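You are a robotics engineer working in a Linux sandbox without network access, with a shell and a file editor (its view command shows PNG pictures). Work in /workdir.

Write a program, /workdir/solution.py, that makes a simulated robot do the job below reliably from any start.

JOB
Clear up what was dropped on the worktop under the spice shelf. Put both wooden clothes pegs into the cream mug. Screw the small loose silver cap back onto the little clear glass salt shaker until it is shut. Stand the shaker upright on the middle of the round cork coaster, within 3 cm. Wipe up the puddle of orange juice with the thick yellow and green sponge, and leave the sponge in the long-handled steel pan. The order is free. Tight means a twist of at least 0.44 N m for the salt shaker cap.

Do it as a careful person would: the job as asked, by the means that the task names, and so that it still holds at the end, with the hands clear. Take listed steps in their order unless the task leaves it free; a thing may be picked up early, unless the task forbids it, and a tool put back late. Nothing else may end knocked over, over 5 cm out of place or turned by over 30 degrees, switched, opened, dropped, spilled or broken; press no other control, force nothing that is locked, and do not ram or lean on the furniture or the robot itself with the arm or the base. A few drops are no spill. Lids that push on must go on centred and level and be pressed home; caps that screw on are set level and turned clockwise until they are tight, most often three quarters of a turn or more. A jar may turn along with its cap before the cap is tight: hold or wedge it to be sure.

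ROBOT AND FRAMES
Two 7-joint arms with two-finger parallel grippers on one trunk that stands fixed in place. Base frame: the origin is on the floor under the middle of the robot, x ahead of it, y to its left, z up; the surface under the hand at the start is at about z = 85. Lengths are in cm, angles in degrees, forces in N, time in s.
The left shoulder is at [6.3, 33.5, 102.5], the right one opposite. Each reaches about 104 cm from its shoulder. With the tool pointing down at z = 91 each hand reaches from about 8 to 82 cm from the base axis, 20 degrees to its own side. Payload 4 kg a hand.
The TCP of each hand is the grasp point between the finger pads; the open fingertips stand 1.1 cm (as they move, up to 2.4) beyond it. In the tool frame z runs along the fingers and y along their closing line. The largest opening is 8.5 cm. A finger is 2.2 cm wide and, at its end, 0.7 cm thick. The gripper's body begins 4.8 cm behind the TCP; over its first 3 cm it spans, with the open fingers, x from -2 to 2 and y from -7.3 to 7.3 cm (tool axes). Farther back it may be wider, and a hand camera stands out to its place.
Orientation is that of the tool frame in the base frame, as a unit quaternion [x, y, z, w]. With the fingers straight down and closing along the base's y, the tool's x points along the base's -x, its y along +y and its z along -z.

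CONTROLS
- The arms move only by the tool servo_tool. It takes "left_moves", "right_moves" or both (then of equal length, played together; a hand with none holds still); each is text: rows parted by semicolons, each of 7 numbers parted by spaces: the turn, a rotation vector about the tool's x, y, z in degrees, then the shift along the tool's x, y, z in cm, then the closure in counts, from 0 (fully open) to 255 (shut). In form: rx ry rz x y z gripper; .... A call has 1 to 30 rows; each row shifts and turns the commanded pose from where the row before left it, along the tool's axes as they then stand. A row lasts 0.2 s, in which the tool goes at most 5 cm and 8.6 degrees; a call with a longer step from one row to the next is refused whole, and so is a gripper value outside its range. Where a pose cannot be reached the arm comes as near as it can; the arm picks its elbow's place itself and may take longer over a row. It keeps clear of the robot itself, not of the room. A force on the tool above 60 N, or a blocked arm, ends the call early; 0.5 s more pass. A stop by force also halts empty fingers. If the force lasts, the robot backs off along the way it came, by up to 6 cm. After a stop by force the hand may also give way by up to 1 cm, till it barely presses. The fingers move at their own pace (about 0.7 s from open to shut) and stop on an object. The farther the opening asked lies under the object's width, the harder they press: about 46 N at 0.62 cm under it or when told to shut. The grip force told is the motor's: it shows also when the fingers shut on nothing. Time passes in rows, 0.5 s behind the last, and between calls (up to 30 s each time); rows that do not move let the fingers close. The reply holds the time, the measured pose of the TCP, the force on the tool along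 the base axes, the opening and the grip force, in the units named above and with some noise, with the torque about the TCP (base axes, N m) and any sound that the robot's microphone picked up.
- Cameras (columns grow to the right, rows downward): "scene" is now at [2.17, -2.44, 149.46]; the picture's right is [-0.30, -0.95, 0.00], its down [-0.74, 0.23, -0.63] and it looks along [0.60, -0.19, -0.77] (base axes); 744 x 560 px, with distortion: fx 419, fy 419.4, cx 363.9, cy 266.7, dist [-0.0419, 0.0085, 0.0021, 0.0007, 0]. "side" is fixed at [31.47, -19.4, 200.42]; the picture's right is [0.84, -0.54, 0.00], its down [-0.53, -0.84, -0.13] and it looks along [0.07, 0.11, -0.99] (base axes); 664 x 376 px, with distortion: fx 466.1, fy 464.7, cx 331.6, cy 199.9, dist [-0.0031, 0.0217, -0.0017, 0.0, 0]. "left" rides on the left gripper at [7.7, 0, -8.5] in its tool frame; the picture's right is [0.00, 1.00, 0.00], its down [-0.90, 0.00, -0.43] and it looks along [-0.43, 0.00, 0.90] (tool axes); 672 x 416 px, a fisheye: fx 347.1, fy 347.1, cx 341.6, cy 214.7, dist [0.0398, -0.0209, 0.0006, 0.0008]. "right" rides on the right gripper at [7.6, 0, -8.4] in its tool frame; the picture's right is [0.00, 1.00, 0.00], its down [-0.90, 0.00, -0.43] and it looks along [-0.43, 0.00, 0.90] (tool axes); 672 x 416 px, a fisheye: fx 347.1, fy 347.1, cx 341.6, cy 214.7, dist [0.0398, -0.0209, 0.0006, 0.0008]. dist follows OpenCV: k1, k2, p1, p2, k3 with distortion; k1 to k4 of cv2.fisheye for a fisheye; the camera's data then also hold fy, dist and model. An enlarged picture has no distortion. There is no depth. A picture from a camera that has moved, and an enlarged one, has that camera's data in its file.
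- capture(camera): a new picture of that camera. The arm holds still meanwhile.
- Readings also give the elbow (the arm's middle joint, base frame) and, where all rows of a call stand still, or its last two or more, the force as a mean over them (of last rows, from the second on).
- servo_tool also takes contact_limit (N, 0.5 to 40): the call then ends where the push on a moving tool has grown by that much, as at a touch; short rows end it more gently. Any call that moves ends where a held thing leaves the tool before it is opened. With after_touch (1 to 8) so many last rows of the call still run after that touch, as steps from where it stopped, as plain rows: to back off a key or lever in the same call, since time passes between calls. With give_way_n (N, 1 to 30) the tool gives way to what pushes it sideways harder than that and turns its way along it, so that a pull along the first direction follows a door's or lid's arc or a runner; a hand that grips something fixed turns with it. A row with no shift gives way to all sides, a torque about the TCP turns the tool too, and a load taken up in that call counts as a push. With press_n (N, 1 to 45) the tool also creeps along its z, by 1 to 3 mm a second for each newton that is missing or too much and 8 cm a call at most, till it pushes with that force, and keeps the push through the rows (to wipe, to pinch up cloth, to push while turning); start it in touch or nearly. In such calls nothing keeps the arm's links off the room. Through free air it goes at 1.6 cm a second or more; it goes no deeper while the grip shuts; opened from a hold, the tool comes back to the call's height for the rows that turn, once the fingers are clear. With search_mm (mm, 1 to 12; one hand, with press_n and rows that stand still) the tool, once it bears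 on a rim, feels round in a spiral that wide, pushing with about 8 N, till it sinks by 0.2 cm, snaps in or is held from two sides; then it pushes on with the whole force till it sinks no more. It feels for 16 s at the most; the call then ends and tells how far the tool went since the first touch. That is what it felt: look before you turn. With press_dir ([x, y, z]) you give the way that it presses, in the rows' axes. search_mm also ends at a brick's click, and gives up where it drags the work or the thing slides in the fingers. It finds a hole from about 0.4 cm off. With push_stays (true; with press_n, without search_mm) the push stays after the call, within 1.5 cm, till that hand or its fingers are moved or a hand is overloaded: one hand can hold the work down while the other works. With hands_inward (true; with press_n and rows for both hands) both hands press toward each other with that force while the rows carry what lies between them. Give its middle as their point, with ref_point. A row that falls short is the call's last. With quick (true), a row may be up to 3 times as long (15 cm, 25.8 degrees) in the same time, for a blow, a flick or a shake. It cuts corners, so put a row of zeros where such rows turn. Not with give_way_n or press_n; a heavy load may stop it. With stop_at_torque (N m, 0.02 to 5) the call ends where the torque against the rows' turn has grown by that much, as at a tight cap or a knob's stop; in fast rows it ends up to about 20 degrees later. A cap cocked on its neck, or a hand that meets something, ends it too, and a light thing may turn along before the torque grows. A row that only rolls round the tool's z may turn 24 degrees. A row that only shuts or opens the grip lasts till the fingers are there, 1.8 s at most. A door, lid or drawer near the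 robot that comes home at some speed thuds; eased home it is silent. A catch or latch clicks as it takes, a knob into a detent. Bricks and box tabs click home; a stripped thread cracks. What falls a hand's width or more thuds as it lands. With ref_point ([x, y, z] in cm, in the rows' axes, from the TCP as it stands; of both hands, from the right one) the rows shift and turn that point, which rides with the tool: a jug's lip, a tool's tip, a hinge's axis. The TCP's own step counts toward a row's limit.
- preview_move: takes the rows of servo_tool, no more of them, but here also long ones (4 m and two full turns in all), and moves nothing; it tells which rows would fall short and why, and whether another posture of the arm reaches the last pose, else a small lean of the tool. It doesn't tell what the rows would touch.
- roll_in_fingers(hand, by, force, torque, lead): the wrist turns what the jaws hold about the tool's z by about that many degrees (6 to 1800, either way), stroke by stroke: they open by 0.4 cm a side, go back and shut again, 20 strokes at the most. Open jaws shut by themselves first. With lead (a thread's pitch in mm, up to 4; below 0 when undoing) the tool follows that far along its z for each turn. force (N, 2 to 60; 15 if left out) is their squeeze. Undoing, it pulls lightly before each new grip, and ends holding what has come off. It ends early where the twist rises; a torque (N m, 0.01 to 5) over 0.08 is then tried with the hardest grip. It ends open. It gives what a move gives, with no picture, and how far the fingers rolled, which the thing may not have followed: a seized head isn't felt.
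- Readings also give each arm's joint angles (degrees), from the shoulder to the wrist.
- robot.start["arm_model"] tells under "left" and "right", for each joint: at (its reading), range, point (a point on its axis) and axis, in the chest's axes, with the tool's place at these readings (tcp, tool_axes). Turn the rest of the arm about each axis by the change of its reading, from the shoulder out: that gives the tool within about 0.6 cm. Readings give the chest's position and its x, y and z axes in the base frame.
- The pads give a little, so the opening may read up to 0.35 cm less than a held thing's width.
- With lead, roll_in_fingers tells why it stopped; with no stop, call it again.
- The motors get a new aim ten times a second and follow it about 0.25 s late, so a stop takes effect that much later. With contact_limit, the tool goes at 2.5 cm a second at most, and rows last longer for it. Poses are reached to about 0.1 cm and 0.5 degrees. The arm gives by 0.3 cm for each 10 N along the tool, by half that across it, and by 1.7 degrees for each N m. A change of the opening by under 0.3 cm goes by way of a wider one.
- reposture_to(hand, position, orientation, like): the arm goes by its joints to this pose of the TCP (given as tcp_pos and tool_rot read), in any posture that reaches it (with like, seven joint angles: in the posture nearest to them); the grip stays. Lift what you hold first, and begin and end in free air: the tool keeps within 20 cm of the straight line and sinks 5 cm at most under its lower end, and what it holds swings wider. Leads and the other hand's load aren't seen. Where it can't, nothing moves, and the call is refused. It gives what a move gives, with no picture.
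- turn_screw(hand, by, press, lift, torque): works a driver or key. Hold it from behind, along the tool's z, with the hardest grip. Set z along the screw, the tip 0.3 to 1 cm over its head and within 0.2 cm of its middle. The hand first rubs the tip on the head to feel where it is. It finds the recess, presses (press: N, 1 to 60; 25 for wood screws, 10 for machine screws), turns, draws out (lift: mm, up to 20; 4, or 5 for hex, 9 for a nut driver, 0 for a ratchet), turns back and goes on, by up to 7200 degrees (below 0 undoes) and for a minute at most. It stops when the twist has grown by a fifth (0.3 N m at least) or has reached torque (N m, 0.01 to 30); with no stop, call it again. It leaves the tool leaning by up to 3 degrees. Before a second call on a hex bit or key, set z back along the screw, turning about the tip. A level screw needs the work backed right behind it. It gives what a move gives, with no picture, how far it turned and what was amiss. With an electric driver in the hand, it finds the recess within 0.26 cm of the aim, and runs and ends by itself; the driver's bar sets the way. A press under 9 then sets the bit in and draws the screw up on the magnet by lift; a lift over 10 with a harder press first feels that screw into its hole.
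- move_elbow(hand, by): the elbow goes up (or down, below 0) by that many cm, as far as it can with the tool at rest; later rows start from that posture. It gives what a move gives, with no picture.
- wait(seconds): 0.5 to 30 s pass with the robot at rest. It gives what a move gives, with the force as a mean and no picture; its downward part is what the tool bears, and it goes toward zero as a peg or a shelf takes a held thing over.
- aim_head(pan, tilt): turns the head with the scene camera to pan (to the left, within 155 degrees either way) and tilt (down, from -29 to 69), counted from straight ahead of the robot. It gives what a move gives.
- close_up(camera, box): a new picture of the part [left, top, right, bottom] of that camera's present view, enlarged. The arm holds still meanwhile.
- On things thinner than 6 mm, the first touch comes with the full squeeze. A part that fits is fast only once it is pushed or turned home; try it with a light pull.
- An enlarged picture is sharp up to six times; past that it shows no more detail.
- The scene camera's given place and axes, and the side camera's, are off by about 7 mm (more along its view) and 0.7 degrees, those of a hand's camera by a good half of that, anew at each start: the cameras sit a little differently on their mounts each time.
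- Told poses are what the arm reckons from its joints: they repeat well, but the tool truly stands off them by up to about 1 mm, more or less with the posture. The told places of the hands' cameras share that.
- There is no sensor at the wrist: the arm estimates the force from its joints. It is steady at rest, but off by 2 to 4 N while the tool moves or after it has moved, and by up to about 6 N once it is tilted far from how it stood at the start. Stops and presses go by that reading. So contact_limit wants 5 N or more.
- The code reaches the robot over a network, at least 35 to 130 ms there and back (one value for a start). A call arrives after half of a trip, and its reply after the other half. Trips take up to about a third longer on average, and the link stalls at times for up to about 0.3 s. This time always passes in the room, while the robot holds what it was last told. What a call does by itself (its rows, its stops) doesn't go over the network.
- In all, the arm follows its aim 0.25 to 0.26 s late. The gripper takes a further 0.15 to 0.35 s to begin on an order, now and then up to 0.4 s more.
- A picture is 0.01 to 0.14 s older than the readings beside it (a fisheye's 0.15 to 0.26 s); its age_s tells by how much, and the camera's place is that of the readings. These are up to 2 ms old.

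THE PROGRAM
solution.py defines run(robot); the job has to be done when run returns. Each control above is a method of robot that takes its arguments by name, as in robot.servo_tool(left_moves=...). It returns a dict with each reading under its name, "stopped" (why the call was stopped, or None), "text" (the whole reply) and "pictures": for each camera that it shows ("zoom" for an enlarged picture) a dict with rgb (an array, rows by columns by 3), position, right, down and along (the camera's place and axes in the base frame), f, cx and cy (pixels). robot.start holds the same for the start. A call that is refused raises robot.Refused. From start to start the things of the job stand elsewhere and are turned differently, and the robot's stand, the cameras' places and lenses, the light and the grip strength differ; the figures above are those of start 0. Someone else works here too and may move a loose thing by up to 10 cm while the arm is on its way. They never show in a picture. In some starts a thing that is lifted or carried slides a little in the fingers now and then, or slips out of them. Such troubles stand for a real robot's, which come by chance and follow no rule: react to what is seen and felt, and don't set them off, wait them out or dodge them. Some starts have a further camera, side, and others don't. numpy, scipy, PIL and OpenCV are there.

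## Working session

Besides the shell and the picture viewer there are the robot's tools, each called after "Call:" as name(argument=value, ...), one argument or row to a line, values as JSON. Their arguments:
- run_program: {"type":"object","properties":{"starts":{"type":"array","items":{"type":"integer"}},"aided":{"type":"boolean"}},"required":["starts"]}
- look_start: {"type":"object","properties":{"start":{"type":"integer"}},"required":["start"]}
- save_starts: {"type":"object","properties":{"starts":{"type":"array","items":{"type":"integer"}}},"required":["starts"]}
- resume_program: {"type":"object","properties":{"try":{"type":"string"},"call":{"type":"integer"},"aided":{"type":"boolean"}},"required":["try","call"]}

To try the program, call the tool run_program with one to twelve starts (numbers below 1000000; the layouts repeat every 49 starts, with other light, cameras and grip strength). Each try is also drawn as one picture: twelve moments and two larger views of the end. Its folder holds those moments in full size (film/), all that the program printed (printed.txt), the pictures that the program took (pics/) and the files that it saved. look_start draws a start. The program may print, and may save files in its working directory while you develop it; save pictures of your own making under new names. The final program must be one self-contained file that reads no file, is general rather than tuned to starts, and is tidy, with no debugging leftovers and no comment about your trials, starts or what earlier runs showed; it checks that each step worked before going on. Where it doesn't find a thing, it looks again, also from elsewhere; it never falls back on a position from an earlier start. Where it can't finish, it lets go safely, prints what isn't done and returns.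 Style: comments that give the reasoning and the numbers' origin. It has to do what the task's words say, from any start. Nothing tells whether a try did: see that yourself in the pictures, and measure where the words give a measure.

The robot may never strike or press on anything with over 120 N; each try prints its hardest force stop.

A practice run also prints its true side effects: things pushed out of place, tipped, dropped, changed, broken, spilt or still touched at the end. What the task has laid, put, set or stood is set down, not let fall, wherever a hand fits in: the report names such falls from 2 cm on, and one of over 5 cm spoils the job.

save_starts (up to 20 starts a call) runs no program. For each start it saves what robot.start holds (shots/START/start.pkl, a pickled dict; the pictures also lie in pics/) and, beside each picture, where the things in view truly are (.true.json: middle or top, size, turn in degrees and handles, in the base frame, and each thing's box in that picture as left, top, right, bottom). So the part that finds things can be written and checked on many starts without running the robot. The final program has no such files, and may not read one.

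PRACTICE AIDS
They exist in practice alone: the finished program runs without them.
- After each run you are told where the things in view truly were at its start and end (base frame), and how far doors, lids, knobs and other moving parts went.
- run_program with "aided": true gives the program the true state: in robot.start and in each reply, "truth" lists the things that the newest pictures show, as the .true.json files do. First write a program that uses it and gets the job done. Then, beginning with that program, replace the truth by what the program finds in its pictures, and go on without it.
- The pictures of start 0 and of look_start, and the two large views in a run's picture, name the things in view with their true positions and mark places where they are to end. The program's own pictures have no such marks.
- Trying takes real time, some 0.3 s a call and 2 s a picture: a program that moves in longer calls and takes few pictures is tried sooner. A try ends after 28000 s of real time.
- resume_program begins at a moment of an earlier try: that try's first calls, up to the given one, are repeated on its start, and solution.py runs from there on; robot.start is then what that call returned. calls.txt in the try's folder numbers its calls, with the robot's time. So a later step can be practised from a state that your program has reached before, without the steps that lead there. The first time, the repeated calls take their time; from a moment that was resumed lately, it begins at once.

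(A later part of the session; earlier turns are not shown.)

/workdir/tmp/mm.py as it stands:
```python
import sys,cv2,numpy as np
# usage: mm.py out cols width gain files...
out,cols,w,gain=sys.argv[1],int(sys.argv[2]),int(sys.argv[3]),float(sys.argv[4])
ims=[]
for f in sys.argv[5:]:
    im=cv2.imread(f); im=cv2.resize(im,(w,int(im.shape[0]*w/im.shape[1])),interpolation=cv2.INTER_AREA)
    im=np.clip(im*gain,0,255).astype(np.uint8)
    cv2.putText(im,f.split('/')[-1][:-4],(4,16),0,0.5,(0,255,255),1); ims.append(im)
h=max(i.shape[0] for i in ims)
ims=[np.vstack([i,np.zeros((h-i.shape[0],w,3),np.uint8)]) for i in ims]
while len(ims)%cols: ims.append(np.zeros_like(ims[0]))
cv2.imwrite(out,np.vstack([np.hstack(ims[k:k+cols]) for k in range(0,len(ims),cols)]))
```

```bash
cd /workdir; D=$(ls -d runs/* | tail -1); cat $D/printed.txt | sed 's/ q \[[^]]*\]//; s/real [0-9.]* //; s/ T \[[^]]*\]//; s/ \[[^]]*\] F/ F/' | cut -c1-250 | uniq | head -70; python3 tmp/mm.py tmp/a.png 4 490 1.5 $D/pics/*_zoom.png
```

```text
go left 10 t 3.1 at [ 31.96  38.02 109.84] err [-0.04  0.02 -0.16] F [0.8, -1.0, -0.4] o 8.53 0.1  
go right 16 t 6.8 at [ 39.93 -10.01 107.96] err [-0.07 -0.01 -0.04] F [-0.6, -2.3, 1.0] o 8.53 0.1  
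go right 7 t 8.9 at [48.74  4.51 95.77] err [-0.06  0.1   0.11] F [-0.2, -2.4, -2.1] o 3.84 0.0  
go right 6 t 10.7 at [48.81  4.47 87.59] err [ 0.01  0.06 -0.07] F [-0.6, -3.7, 0.0] o 3.84 0.1  
grip right 215 t 11.8 o 1.32 0.1 F [-2.1, -3.2, -1.9] [48.82, 4.39, 87.58] 
grip right 255 t 13.2 o 0.84 46.1 F [-2.0, -3.2, -1.8] [48.82, 4.4, 87.58] 
go right 5 t 14.7 at [48.77  4.39 99.71] err [-0.03 -0.02  0.05] F [-0.2, -2.6, -2.1] o 0.84 45.6  
go right 7 t 16.9 at [4.2020e+01 3.0000e-02 1.0797e+02] err [ 0.02  0.03 -0.03] F [-0.5, -3.3, -0.7] o 0.84 45.9  
go right 16 t 20.8 at [4.2020e+01 5.0000e-02 1.0793e+02] err [ 0.02  0.05 -0.07] F [-0.7, -2.0, 0.4] o 0.84 45.5  
go right 9 t 23.3 at [ 58.97  17.7  104.9 ] err [-0.16  0.14 -0.05] F [-2.0, -5.8, 0.1] o 0.84 45.4  
go right 4 t 24.6 at [ 59.14  17.54 102.99] err [ 0.01 -0.02  0.04] F [-3.2, -4.1, -2.1] o 0.84 45.6  
    [{'centre': [62.2, 18.9, 89.7], 'yaw': 23.0, 'tilt': 0, 'foot_top_z': [85.0, 94.5]}]
go right 5 t 26.2 at [ 59.12  17.56 100.97] err [-0.01 -0.    0.02] F [-1.6, -2.5, -1.0] o 0.84 45.4  
    [{'centre': [62.2, 18.9, 89.7], 'yaw': 23.0, 'tilt': 0, 'foot_top_z': [85.0, 94.5]}]
go right 5 t 27.9 at [59.18 17.56 98.97] err [ 0.05 -0.    0.02] F [-2.7, -0.8, 0.8] o 0.84 46.0  
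    [{'centre': [62.2, 18.9, 89.7], 'yaw': 23.0, 'tilt': 0, 'foot_top_z': [85.0, 94.5]}]
go right 5 t 29.5 at [59.16 17.57 96.95] err [ 0.03  0.01 -0.  ] F [-1.9, -2.3, -1.0] o 0.84 45.9  
    [{'centre': [62.2, 18.9, 89.7], 'yaw': 23.0, 'tilt': 0, 'foot_top_z': [85.0, 94.5]}]
go right 6 t 31.3 at [59.15 17.56 94.31] err [ 0.02 -0.    0.06] F [-3.1, -3.5, -0.9] o 0.84 45.6  
    [{'centre': [26.7, 8.4, 85.5], 'yaw': 103.0, 'tilt': 0, 'foot_top_z': [85.0, 86.0]}, {'centre': [61.0, 18.7, 90.6], 'yaw': 113.0, 'tilt': 91, 'foot_top_z': [87.0, 94.2]}]
grip right 180 t 32.6 o 2.44 0.0 F [-1.8, -2.0, 0.7] [59.15, 17.57, 94.4] 
go right 4 t 34.0 at [ 59.1   17.54 103.8 ] err [-0.03 -0.02 -0.15] F [-2.2, -4.6, -2.3] o 2.44 0.0  
    [{'centre': [26.7, 8.4, 85.5], 'yaw': 103.0, 'tilt': 0, 'foot_top_z': [85.0, 86.0]}, {'centre': [61.1, 18.4, 89.3], 'yaw': -103.0, 'tilt': 90, 'foot_top_z': [85.7, 92.9]}]
go right 14 t 37.5 at [ 37.89 -17.84 105.81] err [-0.11  0.16 -0.19] F [0.0, -1.4, -0.1] o 8.53 0.1  
go left 15 t 41.0 at [ 27.01   9.91 104.95] err [ 0.01 -0.09 -0.05] F [-0.2, -0.7, -0.3] o 3.88 0.0  
go left 9 t 43.4 at [26.36  8.93 87.63] err [0.06 0.03 0.03] F [0.3, -0.1, 0.3] o 3.88 0.0  
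grip left 255 t 44.8 o 1.32 45.7 F [0.3, -0.4, -0.3] [26.36, 8.93, 87.65] 
go left 5 t 46.5 at [26.32  8.99 99.96] err [ 0.02  0.09 -0.04] F [0.5, 1.0, -0.7] o 1.32 46.0  
go left 8 t 48.6 at [ 45.06  20.01 103.98] err [ 0.06  0.01 -0.02] F [0.9, 0.0, -0.7] o 1.32 45.5  
go left 13 t 51.8 at [59.4  17.66 99.1 ] err [-0.1  -0.14  0.1 ] F [-0.3, 0.3, 1.9] o 1.32 45.4  
grip left 170 t 52.9 o 2.84 0.1 F [1.4, -1.5, 1.0] [59.42, 17.62, 99.0] 
go left 2 t 53.9 at [ 59.49  17.83 104.08] err [-0.01  0.03  0.08] F [0.8, -0.3, -0.3] o 2.84 0.0  
    [{'centre': [61.1, 17.8, 89.2], 'yaw': -24.0, 'tilt': 61, 'foot_top_z': [85.8, 92.6]}, {'centre': [62.2, 19.0, 89.3], 'yaw': -142.0, 'tilt': 76, 'foot_top_z': [85.7, 92.9]}]
go left 10 t 56.6 at [ 36.01  30.08 109.93] err [ 0.01  0.08 -0.07] F [-0.4, -0.1, -0.9] o 8.53 0.1  
go right 5 t 58.1 at [ 34.84 -21.17  97.98] err [-0.06 -0.07 -0.02] F [1.7, -2.0, 0.4] o 8.53 0.0  
go right 5 t 59.7 at [ 34.98 -21.07  88.58] err [ 0.08  0.03 -0.02] F [0.0, -1.8, -0.5] o 8.53 0.0  
grip right 95 t 61.0 o 5.4 3.8 F [-0.5, -2.3, 2.5] [34.99, -21.06, 88.68] 
grip right 115 t 62.5 o 4.56 6.3 F [-0.5, -1.8, 4.2] [35.01, -21.03, 88.74] 
grip right 135 t 63.6 o 3.92 7.7 F [-0.4, -2.0, 6.0] [34.98, -21.02, 88.87] 
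go right 4 t 65.0 at [ 34.85 -21.17  97.71] err [-0.05 -0.07 -0.29] F [-1.4, -2.4, -1.4] o 3.88 5.6  
    [{'centre': [34.8, -21.2, 94.9], 'top_z': 96.8}]
go right 4 t 66.5 at [ 45.08 -21.06 101.02] err [ 0.08 -0.06  0.02] F [-1.4, -1.4, -0.9] o 3.88 5.7  
go right 5 t 68.1 at [ 57.5  -23.51 100.11] err [0.   0.09 0.11] F [-3.4, -2.8, -1.5] o 3.88 5.7  
    [{'centre': [60.8, -30.9, 89.9], 'yaw': -73.0, 'tilt': 0, 'foot_top_z': [85.0, 94.8]}]
go right 3 t 69.4 at [ 58.9  -23.63  94.05] err [ 0.   -0.03  0.05] F [-0.8, -0.8, 0.4] o 3.88 6.2  
go right 24 t 73.6 at [ 58.97 -23.62  89.64] err [ 0.07 -0.02  2.64] F [-1.1, -3.1, 2.0] o 3.92 6.4 stopped in row 18 (right hand): the force on the tool changed by as much as was asked; the commanded pose now lies on the row's line, as far along as 
    [{'centre': [58.9, -23.7, 87.2], 'top_z': 88.8}]
grip right 60 t 74.8 o 6.52 0.1 F [-1.1, -2.3, -0.5] [58.95, -23.64, 89.54] 
    [{'centre': [58.9, -23.6, 87.1], 'top_z': 88.7}]
go right 2 t 75.8 at [ 58.87 -23.62  95.01] err [-0.03 -0.02  0.01] F [0.2, -2.4, -0.4] o 6.52 0.0  
go right 3 t 77.0 at [ 54.95 -23.68 102.  ] err [-0.05 -0.08  0.  ] F [-0.8, -0.8, -2.1] o 6.52 0.1  
```

View /workdir/tmp/a.png

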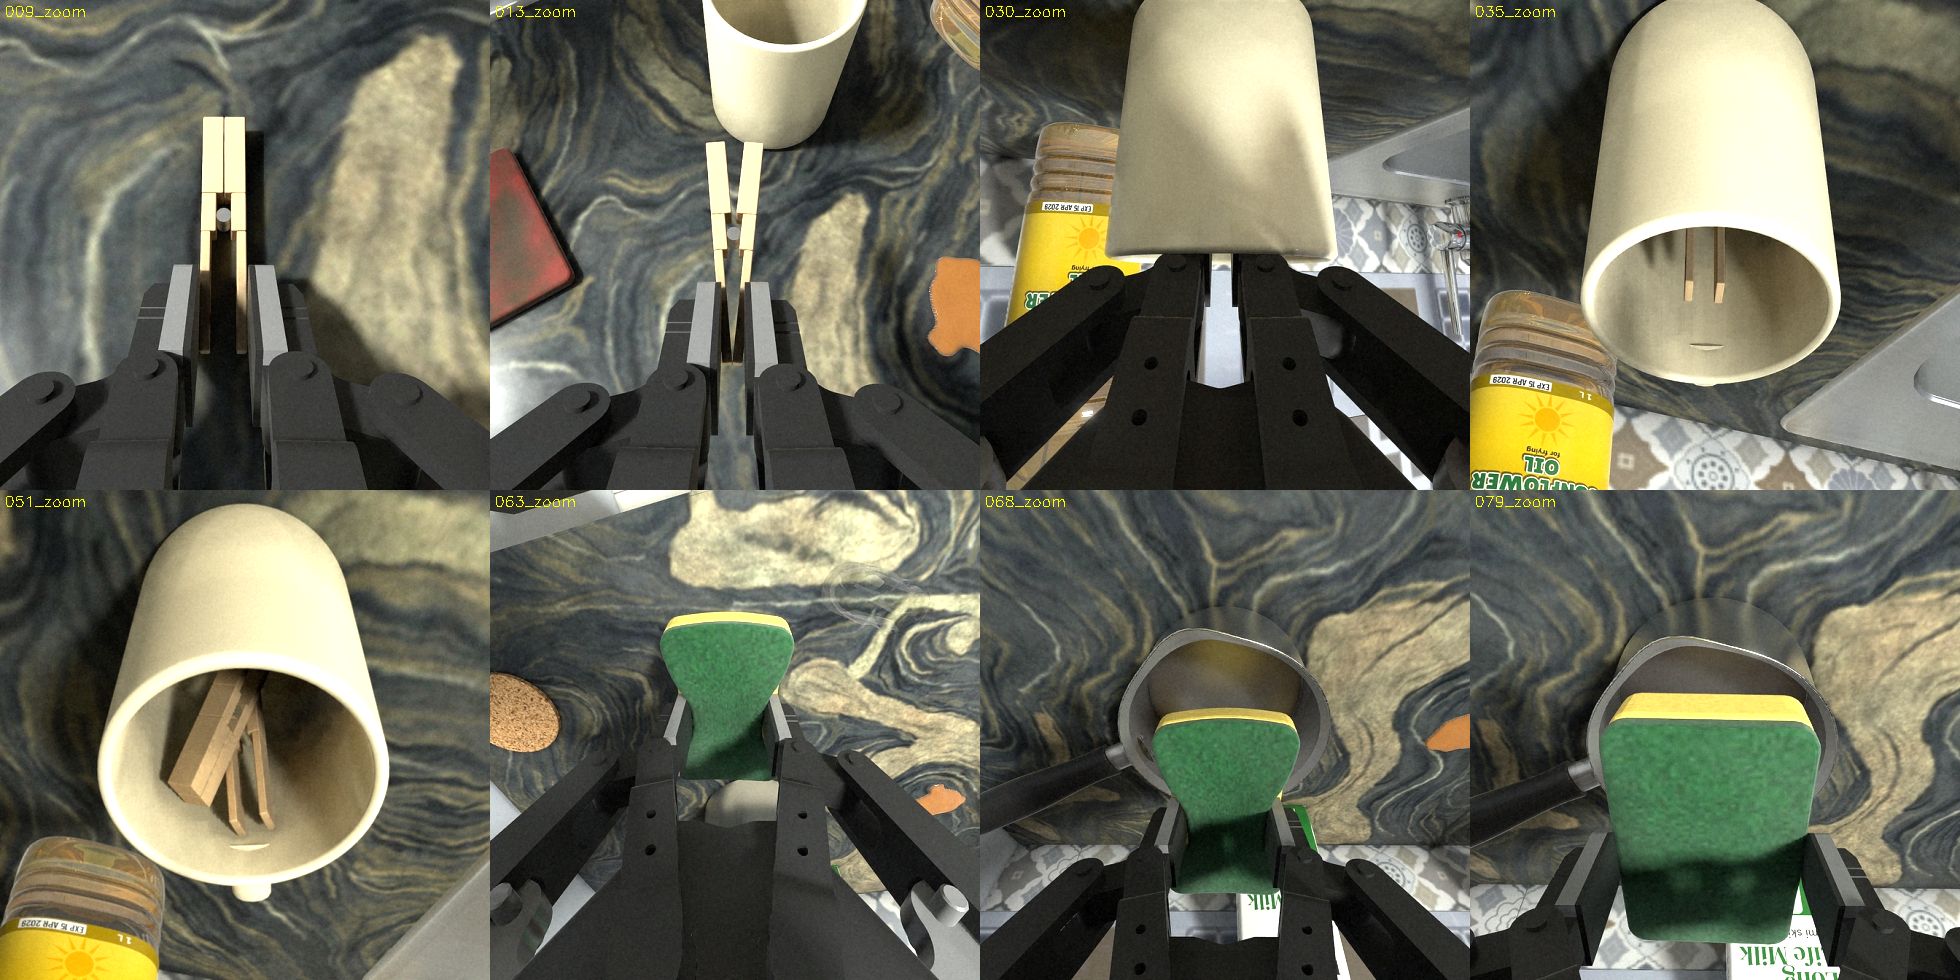

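```bash
cd /workdir; ls; ls src tmp runs shots | head -120; cat src/kin0.py; cat tmp/cam.py; cat tmp/tab.py; cat tmp/mm.py
```

```text
pics
runs
shots
solution.py
src
start0
tmp
runs:
003_start0
004_start0
005_start0
006_start0
007_start0
008_start0
009_start0
010_start0

shots:
0
1
10
11
12
13
14
15
16
17
18
19
2
20
21
22
23
24
25
26
27
28
29
3
4
5
6
7
8
9

src:
kin0.py

tmp:
a.png
b.png
c.png
cam.py
crop.py
k.py
m0.png
m1.png
m2.png
m3.png
m4.png
mm.py
mont.py
o.py
tab.py
import numpy as np, pickle, time
from scipy.spatial.transform import Rotation as Rot
DOWN=np.diag([-1.,1,-1])
def rv(v): return Rot.from_rotvec(v,degrees=True).as_matrix()
def logr(R): return Rot.from_matrix(R).as_rotvec(degrees=True)
def orient(yaw,tilt=0):
    return rv([0,0,yaw])@rv([0,-tilt,0])@DOWN
class Kin:
    def __init__(s,m,chest):
        s.at=np.array(m['at']); s.pt=np.array(m['point'])+chest; s.ax=np.array(m['axis']); s.ax/=np.linalg.norm(s.ax,axis=1)[:,None]
        s.tcp=np.array(m['tcp'])+chest; s.R0=np.array(m['tool_axes']).T; s.rng=np.array(m['range'])
    def fk(s,q):
        R=np.eye(3); t=np.zeros(3); P=[];A=[]
        for i in range(7):
            p=R@s.pt[i]+t; a=R@s.ax[i]; P.append(p);A.append(a)
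            Q=rv(a*(q[i]-s.at[i])); R=Q@R; t=Q@(t-p)+p
        return np.array(P),np.array(A),R@s.R0,R@s.tcp+t
    def jac(s,q):
        P,A,R,p=s.fk(q)
        return np.vstack([np.cross(A,p-P).T/100,A.T]),R,p
    def ik(s,q,R1,p1,n=10):
        q=np.array(q,float)
        for _ in range(n):
            J,R,p=s.jac(q)
            e=np.r_[(p1-p)/100,np.radians(logr(R1@R.T))]
            if np.abs(e).max()<1e-5: break
            q+=np.degrees(J.T@np.linalg.solve(J@J.T+1e-5*np.eye(6),e))
        return q
def pose(r,h): return Rot.from_quat(r[h+'_tool_rot']).as_matrix(),np.array(r[h+'_tcp_pos'])
def rows(R0,p0,R1,p1,g,step=3,turn=7):
    w=logr(R0.T@R1); n=max(1,int(np.ceil(max(np.linalg.norm(p1-p0)/step,np.linalg.norm(w)/turn))))
    return [np.r_[w/n,(R0@rv(w*k/n)).T@(p1-p0)/n,g] for k in range(n)]
def txt(rs): return '; '.join(' '.join('%.4f'%v for v in r[:6])+' %d'%r[6] for r in rs)
class B:
    def __init__(s,robot): s.robot=robot; s.r=robot.start; s.g={'left':0,'right':0}; s.log=[]
    def go(s,h,R=None,p=None,g=None,step=3,turn=7,extra=0,**k):
        R0,p0=pose(s.r,h); R=R0 if R is None else R; p=p0 if p is None else np.array(p,float)
        if g is not None: s.g[h]=g
        rs=rows(R0,p0,R,p,s.g[h],step,turn)+[np.r_[np.zeros(6),s.g[h]]]*extra
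        t0=time.time(); q0=s.r[h+'_joint angles']
        for i in range(0,len(rs),30):
            s.r=s.robot.servo_tool(**{h+'_moves':txt(rs[i:i+30])},**k)
            if s.r['stopped']: break
        R1,p1=pose(s.r,h)
        s.log.append((h,q0,R0,p0,R,p,len(rs),s.r[h+'_joint angles']))
        print('go',h,len(rs),'t',s.r['t'],'real %.1f'%(time.time()-t0),'at',p1,'err',np.round(p1-p,2),np.round(logr(R1@R.T),1),'q',s.r[h+'_joint angles'],'F',s.r[h+'_contact_force'],'T',s.r[h+'_wrist_torque'],'o',s.r[h+'_opening'],s.r[h+'_gripper_force'],s.r['stopped'] or '',{k:v for k,v in s.r.items() if 'short' in k or 'sound' in k or 'heard' in k} or '')
        return s.r
    def roll(s,h,deg,step=22,**k):
        n=int(np.ceil(abs(deg)/step)); s.r=s.robot.servo_tool(**{h+'_moves':txt([[0,0,deg/n,0,0,0,s.g[h]]]*n)},**k)
        print('roll',h,deg,s.r[h+'_joint angles'],s.r[h+'_tcp_pos'],'F',s.r[h+'_contact_force'],'T',s.r[h+'_wrist_torque'],s.r['stopped'] or '')
    def grip(s,h,g):
        s.g[h]=g; s.r=s.robot.servo_tool(**{h+'_moves':txt([[0,0,0,0,0,0,g]])})
        print('grip',h,g,'t',s.r['t'],'o',s.r[h+'_opening'],s.r[h+'_gripper_force'],'F',s.r[h+'_contact_force'],s.r[h+'_tcp_pos'],s.r['stopped'] or '')
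    def zoom(s,cam,P,half):
        import cv2
        c=s.robot.capture(camera=cam)['pictures'][cam]
        d=np.array(P)-c['position']; x,y,z=d@c['right'],d@c['down'],d@c['along']
        a,b=x/z,y/z
        if c['model']=='fisheye':
            r=np.hypot(a,b)+1e-9; a,b=a*np.arctan(r)/r,b*np.arctan(r)/r
        u,v=c['f']*a+c['cx'],c['f']*b+c['cy']; w=half/np.linalg.norm(d)*c['f']; H,W=c['rgb'].shape[:2]
        r=s.robot.close_up(camera=cam,box=[int(max(0,u-w)),int(max(0,v-w*H/W)),int(min(W,u+w)),int(min(H,v+w*H/W))])
        for t in r.get('truth',[]):
            if any(w in t['name'] for w in WATCH): print('    ',{k:v for k,v in t.items() if k not in('box','size')})
        return r
def short(r): return ' | '.join(l for l in r['text'].split('\n') if not l.startswith(('chest','head','left_elbow','right_elbow')))
import numpy as np,cv2
def project(c,P):
    d=np.asarray(P,float)-c['position']
    x,y,z=d@c['right'],d@c['down'],d@c['along']
    z=np.maximum(z,1e-3); a,b=x/z,y/z
    m=c.get('model')
    if m=='fisheye':
        r=np.hypot(a,b)+1e-9; t=np.arctan(r); k=c['dist']
        s=t*(1+k[0]*t**2+k[1]*t**4+k[2]*t**6+k[3]*t**8)/r; a,b=a*s,b*s
    elif m=='radial':
        k1,k2,p1,p2,k3=c['dist']; r2=np.minimum(a*a+b*b,4); s=1+k1*r2+k2*r2**2+k3*r2**3
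        a,b=a*s+2*p1*a*b+p2*(r2+2*a*a),b*s+p1*(r2+2*b*b)+2*p2*a*b
    return np.stack([c['f']*a+c['cx'],c.get('fy',c['f'])*b+c['cy']],-1)
def ray(c,uv):
    uv=np.asarray(uv,float).reshape(-1,1,2)
    K=np.array([[c['f'],0,c['cx']],[0,c.get('fy',c['f']),c['cy']],[0,0,1]])
    m=c.get('model')
    if m=='fisheye': n=cv2.fisheye.undistortPoints(uv,K,np.array(c['dist'],float))
    else: n=cv2.undistortPoints(uv,K,np.array(c['dist'],float) if m else None)
    n=n.reshape(-1,2)
    return n[:,:1]*c['right']+n[:,1:]*c['down']+c['along']
def onplane(c,uv,v,ax=2):
    d=ray(c,uv); return c['position']+d*((v-c['position'][ax])/d[:,ax])[:,None]
def ortho(c,z=85,x0=10,x1=95,y0=-70,y1=50,s=8):
    X,Y=np.meshgrid(np.arange(x1,x0,-1/s),np.arange(y1,y0,-1/s),indexing='ij')
    uv=project(c,np.stack([X,Y,np.full_like(X,z)],-1)).astype(np.float32)
    return cv2.remap(c['rgb'],uv[...,0],uv[...,1],cv2.INTER_LINEAR)
import pickle,cv2,numpy as np,sys,json,glob,os
def truth(i):
    T={}
    for f in glob.glob(f'shots/{i}/pics/*.true.json'):
        for t in json.load(open(f))['things']:
            if 'centre' not in t: continue
            T.setdefault(t['name'],{})[tuple(t['centre'])]=t
    return {k:list(v.values()) for k,v in T.items()}
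if __name__=='__main__':
  names=set()
  for i in sorted(int(x) for x in os.listdir('shots')):
    T=truth(i); names|=set(T)
    def f(n,yaw=False):
        o=[]
        for t in T.get(n,[]):
            o.append('%.0f,%.0f'%tuple(t['centre'][:2])+('@%d'%t['yaw'] if yaw else ''))
        return ' '.join(o)
    print(i,'| peg',f('clothes peg',1),'| mug',f('mug',1),'| sh',f('salt shaker'),'| cap',f('salt shaker cap'),'| co',f('coaster'),'| sp',f('sponge'),'| pan',f('milk pan',1),'| pad',f('scouring pad',1),'| lid',f('lid'))
  print(names)
import sys,cv2,numpy as np
# usage: mm.py out cols width gain files...
out,cols,w,gain=sys.argv[1],int(sys.argv[2]),int(sys.argv[3]),float(sys.argv[4])
ims=[]
for f in sys.argv[5:]:
    im=cv2.imread(f); im=cv2.resize(im,(w,int(im.shape[0]*w/im.shape[1])),interpolation=cv2.INTER_AREA)
    im=np.clip(im*gain,0,255).astype(np.uint8)
    cv2.putText(im,f.split('/')[-1][:-4],(4,16),0,0.5,(0,255,255),1); ims.append(im)
h=max(i.shape[0] for i in ims)
ims=[np.vstack([i,np.zeros((h-i.shape[0],w,3),np.uint8)]) for i in ims]
while len(ims)%cols: ims.append(np.zeros_like(ims[0]))
cv2.imwrite(out,np.vstack([np.hstack(ims[k:k+cols]) for k in range(0,len(ims),cols)]))
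```

View /workdir/start0/pics/000_scene.png

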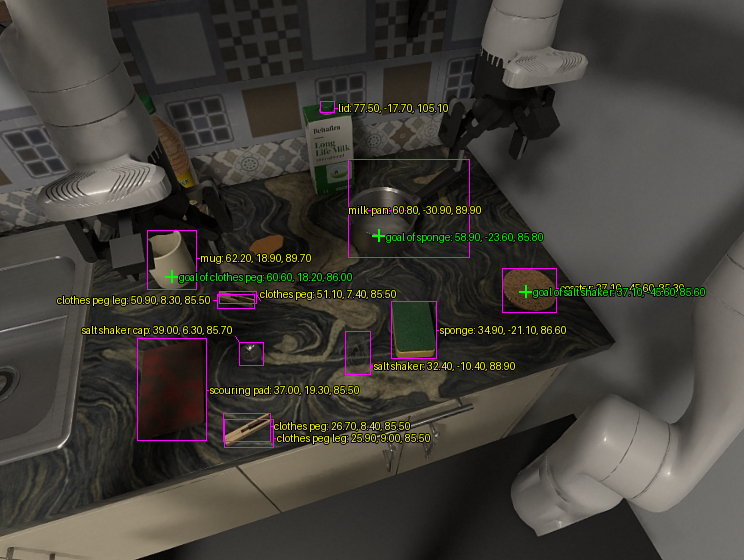

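```bash
cd /workdir; python3 tmp/tab.py; ls shots/3 shots/3/pics; cat shots/3/pics/000_scene.true.json | head -c 3000; ls runs/010_start0 runs/010_start0/pics; cat runs/010_start0/calls.txt | head -20
```

```text
0 | peg 27,8@103 51,7@57 | mug 62,19@23 | sh 32,-10 | cap 39,6 | co 37,-46 | sp 35,-21 | pan 61,-31@-73 | pad 37,19@-2 | lid 78,-18
1 | peg 55,-5@137 30,-12@61 | mug 69,23@92 | sh 44,10 | cap 37,10 | co 44,-44 | sp 58,-23 | pan 75,-35@-83 | pad 35,23@-2 | lid 82,15 76,-14
2 | peg 54,18@-35 58,-9@166 | mug 68,29@-126 | sh 32,-4 | cap 39,7 | co  | sp 28,-30 | pan 62,-36@-93 | pad 37,20@-2 | lid 
3 | peg 36,2@-46 49,-23@115 | mug 57,22@66 | sh 25,3 | cap 31,10 | co 36,-30 | sp 35,-10 | pan 69,-29@4 | pad 29,23@-2 | lid 70,-14
4 | peg 58,8@-80 54,4@-107 | mug 52,22@158 | sh 46,10 | cap 38,10 | co 33,-29 | sp 52,-20 | pan 75,-43@-11 | pad 36,23@-2 | lid 
5 | peg 54,-5@-10 56,-16@-4 | mug 62,14@23 | sh 26,1 | cap 35,10 | co 39,-23 | sp 32,-10 | pan 65,-38@43 | pad 33,23@-2 | lid 78,15
6 | peg 52,13@-176 45,-22@-3 | mug 67,17@162 | sh 35,-5 | cap 41,10 | co 39,-43 | sp 48,-16 | pan 65,-28@-98 | pad 39,23@-2 | lid 82,15
7 | peg 41,2@-6 30,3@-103 | mug 58,24@168 | sh 41,7 | cap 35,10 | co 33,-22 | sp 31,-10 | pan 63,-37@-16 | pad 33,23@-2 | lid 73,-14 78,15
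8 | peg 60,25@122 36,5@2 | mug 56,14@122 | sh 45,8 | cap 33,10 | co  | sp 30,-12 | pan 66,-35@7 | pad 31,23@-2 | lid 72,-14 78,15
9 | peg 32,-0@-80 34,-9@-118 | mug 56,24@7 | sh 41,-6 | cap 39,2 | co 31,-44 | sp 38,-22 | pan 63,-34@-80 | pad 37,15@-2 | lid 78,-22
10 | peg 69,12@142 70,-23@-66 | mug 56,12@12 | sh 27,-26 | cap 39,1 | co  | sp 34,-11 | pan 73,-43@39 | pad 37,14@-2 | lid 78,10
11 | peg 61,10@34 31,-13@11 | mug 68,28@-169 | sh 39,-9 | cap 39,13 | co 35,-44 | sp 48,2 | pan 63,-25@-98 | pad 37,26@-2 | lid 78,-11
12 | peg 59,14@62 26,-28@131 | mug 47,2@-132 | sh 26,-18 | cap  | co 51,-18 | sp 40,-37 | pan 62,-44@-45 | pad  | lid 71,-19
13 | peg 64,-10@-35 35,-19@140 | mug 64,28@-65 | sh 32,5 | cap 39,6 | co  | sp 42,-6 | pan 63,-32@-98 | pad 37,19@-2 | lid 78,15
14 | peg 46,-4@-43 38,-4@-98 | mug 58,19@-61 | sh 29,-0 | cap 34,5 | co 38,-47 | sp 32,-17 | pan 57,-30@96 | pad 32,18@-2 | lid 
15 | peg 46,13@19 38,-18@-151 | mug 58,29@7 | sh 47,1 | cap 32,15 | co 32,-29 | sp 35,-5 | pan 56,-23@-98 | pad 30,28@-2 | lid 70,-9 78,20
16 | peg 51,3@71 73,-17@-148 | mug 66,14@159 | sh 60,-22 | cap 44,2 | co 39,-19 | sp 52,-17 | pan 71,-44@-21 | pad 42,15@-2 | lid 
17 | peg 40,13@56 52,6@-103 | mug 60,28@150 | sh 35,-6 | cap 32,10 | co  | sp 45,-6 | pan 61,-37@-2 | pad 30,23@-2 | lid 78,15
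18 | peg 49,-4@55 32,-13@-80 | mug 62,17@67 | sh 31,-4 | cap 39,1 | co  | sp 29,-32 | pan 65,-46@-162 | pad 37,14@-2 | lid 
19 | peg 58,17@-125 32,-10@178 | mug 70,24@-145 | sh 42,-5 | cap 40,5 | co 36,-33 | sp 43,-18 | pan 70,-38@2 | pad 38,18@-2 | lid 78,-19
20 | peg 61,13@1 40,1@40 | mug 49,28@-126 | sh 51,10 | cap 34,15 | co  | sp 33,-10 | pan 62,-30@-101 | pad 32,28@-2 | lid 73,-9 78,20
21 | peg 64,7@125 53,1@144 | mug 50,15@-46 | sh 26,5 | cap 34,5 | co 38,-44 | sp 32,-20 | pan 58,-33@-98 | pad 32,18@-2 | lid 78,10 72,-19
22 | peg 56,-14@137 62,-23@2 | mug 44,-4@-12 | sh 32,-30 | cap 32,5 | co 36,-46 | sp 34,-16 | pan 68,-35@10 | pad 30,18@-2 | lid 71,-19 78,10
23 | peg 39,-3@109 39,-32@90 | mug 61,17@2 | sh 28,8 | cap 34,5 | co  | sp 36,-15 | pan 60,-31@92 | pad 32,18@-2 | lid 70,13
24 | peg 33,-7@177 57,-5@21 | mug 59,20@169 | sh 36,3 | cap 40,10 | co 39,-31 | sp 55,-15 | pan 67,-39@-133 | pad 38,23@-2 | lid 79,-14
25 | peg 60,0@62 50,-29@178 | mug 80,23@-26 | sh 62,-14 | cap 46,5 | co 48,-38 | sp 44,-4 | pan 75,-44@-71 | pad 44,18@-2 | lid 
26 | peg 48,6@-105 58,-19@-91 | mug 54,18@-159 | sh 58,-9 | cap 39,8 | co 41,-27 | sp 35,-12 | pan 73,-43@-129 | pad 37,21@-2 | lid 
27 | peg 71,9@86 54,2@77 | mug 65,22@-167 | sh 37,7 | cap 39,12 | co 39,-25 | sp 32,-10 | pan 65,-30@-11 | pad 37,26@-2 | lid 
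28 | peg 42,-11@131 37,2@3 | mug 63,21@0 | sh 26,6 | cap 39,7 | co 37,-41 | sp 30,-26 | pan 59,-21@-85 | pad 37,20@-2 | lid 78,-17
29 | peg 53,-6@87 49,-11@-113 | mug 47,29@-32 | sh 51,3 | cap 32,10 | co 36,-39 | sp 33,-11 | pan 65,-44@-9 | pad 30,23@-2 | lid 78,15 71,-14
{'spice jar', 'spice bottle', 'tap spout', 'lid', 'sunflower oil bottle', 'long life milk carton', 'salt shaker', 'coaster', 'jar lid', 'milk pan', 'sponge', 'scouring pad', 'clothes peg', 'salt shaker cap', 'mug', 'clothes peg leg', 'tea tin'}
shots/3:
pics
start.pkl

shots/3/pics:
000_left.json
000_left.png
000_left.true.json
000_right.json
000_right.png
000_right.true.json
000_scene.json
000_scene.png
000_scene.true.json
000_side.json
000_side.png
000_side.true.json
{"time_s": 0.0, "things": [{"name": "clothes peg", "centre": [36.4, 2.3, 85.5], "size": [7.2, 0.9, 1.0], "yaw": -46.0, "tilt": 0, "foot_top_z": [85.0, 86.0], "box": [327, 339, 353, 366]}, {"name": "mug", "centre": [56.6, 22.4, 89.7], "size": [11.6, 7.8, 9.5], "yaw": 66.0, "tilt": 0, "foot_top_z": [85.0, 94.5], "handles": [[58.8, 27.3, 90.5]], "box": [227, 244, 277, 295]}, {"name": "clothes peg", "centre": [48.7, -22.6, 85.5], "size": [7.2, 0.9, 1.0], "yaw": 115.0, "tilt": 0, "foot_top_z": [85.0, 86.0], "box": [433, 290, 459, 305]}, {"name": "salt shaker", "centre": [24.8, 3.3, 88.9], "size": [4.2, 4.2, 7.8], "yaw": -154.0, "tilt": 0, "foot_top_z": [85.0, 92.8], "box": [322, 387, 346, 421]}, {"name": "coaster", "top": [36.1, -30.0, 85.6], "size": [8.0, 8.0], "yaw": 106.0}, {"name": "sponge", "centre": [35.1, -9.7, 86.6], "corners": [[39.1, -13.4, 86.7], [37.0, -4.6, 85.3], [31.1, -6.0, 86.7], [33.2, -14.8, 87.9]], "top_z": 88.2, "box": [373, 330, 427, 375]}, {"name": "milk pan", "centre": [68.9, -29.4, 89.9], "size": [28.8, 14.5, 9.8], "yaw":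 4.0, "tilt": 0, "foot_top_z": [85.0, 94.8], "handles": [[77.4, -28.5, 92.6]], "box": [437, 187, 499, 276]}, {"name": "salt shaker cap", "centre": [31.3, 10.0, 85.7], "size": [3.6, 3.6, 1.3], "yaw": -90.0, "tilt": 0, "foot_top_z": [85.0, 86.3], "box": [290, 367, 310, 388]}, {"name": "clothes peg leg", "centre": [37.4, 2.3, 85.5], "moves": "turns", "axis": [0.0, 0.0, 1.0], "pivot": [36.8, 2.3, 85.5], "now": -0.0, "shut_open": [0.0, 11.0], "box": [323, 337, 350, 362]}, {"name": "scouring pad", "centre": [29.3, 23.0, 85.5], "size": [15.0, 10.0, 0.9], "yaw": -2.0, "tilt": 0, "foot_top_z": [85.0, 85.9], "box": [193, 354, 264, 434]}, {"name": "coaster", "centre": [36.1, -30.0, 85.3], "size": [10.0, 10.0, 0.6], "yaw": 106.0, "tilt": 0, "foot_top_z": [85.0, 85.6], "box": [470, 324, 520, 368]}, {"name": "clothes peg leg", "centre": [47.8, -22.2, 85.5], "moves": "turns", "axis": [0.0, 0.0, 1.0], "pivot": [48.4, -22.4, 85.5], "now": -0.0, "shut_open": [0.0, 11.0], "box": [435, 292, 462, 307]}, {"name": "spice jar", "centre": [68.7, -16.0, 137.2], "size": [5.7, 5.7, 6.4], "yaw": -90.0, "tilt": 0, "foot_top_z": [134.0, 140.4], "box": [416, -13, 456, 33]}, {"name": "lid", "centre": [69.8, -14.0, 105.1], "size": [2.7, 2.7, 1.1], "yaw": -90.0, "tilt": 0, "foot_top_z": [104.5, 105.6], "box": [399, 168, 411, 178]}, {"name": "spice jar", "centre": [69.7, -25.0, 137.2], "size": [5.7, 5.7, 6.4], "yaw": -50.0, "tilt": 0, "foot_top_z": [134.0, 140.4], "box": [467, -14, 509, 32]}, {"name": "jar lid", "centre": [68.7, -16.0, 141.4], "size": [6.4, 6.4, 3.0], "yaw": -90.0, "tilt": 0, "foot_top_z": [139.9, 142.8], "box": [416, -32, 459, -10]}]}runs/010_start0:
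calls.txt
film
film.png
pics
printed.txt
solution.py

runs/010_start0/pics:
000_left.json
000_left.png
000_right.json
000_right.png
000_scene.json
000_scene.png
000_side.json
000_side.png
007_right.json
007_right.png
009_zoom.json
009_zoom.png
012_right.json
012_right.png
013_zoom.json
013_zoom.png
019_right.json
019_right.png
022_right.json
022_right.png
024_right.json
024_right.png
026_right.json
026_right.png
029_right.json
029_right.png
030_zoom.json
030_zoom.png
031_right.json
031_right.png
034_right.json
034_right.png
035_zoom.json
035_zoom.png
036_right.json
036_right.png
050_left.json
050_left.png
051_zoom.json
051_zoom.png
052_left.json
052_left.png
062_right.json
062_right.png
063_zoom.json
063_zoom.png
064_right.json
064_right.png
067_right.json
067_right.png
068_zoom.json
068_zoom.png
069_right.json
069_right.png
073_right.json
073_right.png
075_right.json
075_right.png
078_right.json
078_right.png
079_zoom.json
079_zoom.png
1 3.1 s servo_tool
2 6.8 s servo_tool
3 8.9 s servo_tool
4 10.7 s servo_tool
5 11.8 s servo_tool
6 11.9 s capture
7 12.0 s close_up
8 13.2 s servo_tool
9 14.7 s servo_tool
10 14.8 s capture
11 14.8 s close_up
12 16.9 s servo_tool
13 20.8 s servo_tool
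14 23.3 s servo_tool
15 24.6 s servo_tool
16 24.7 s capture
17 26.2 s servo_tool
18 26.3 s capture
19 27.9 s servo_tool
20 27.9 s capture
```

```bash
cd /workdir; python3 tmp/mm.py tmp/m0.png 4 490 1.3 $(for i in 1 2 3 4 5 6 7 8 9 10 11 12; do ls shots/$i/pics/*scene.png; done)
```

```text
(no output)
```

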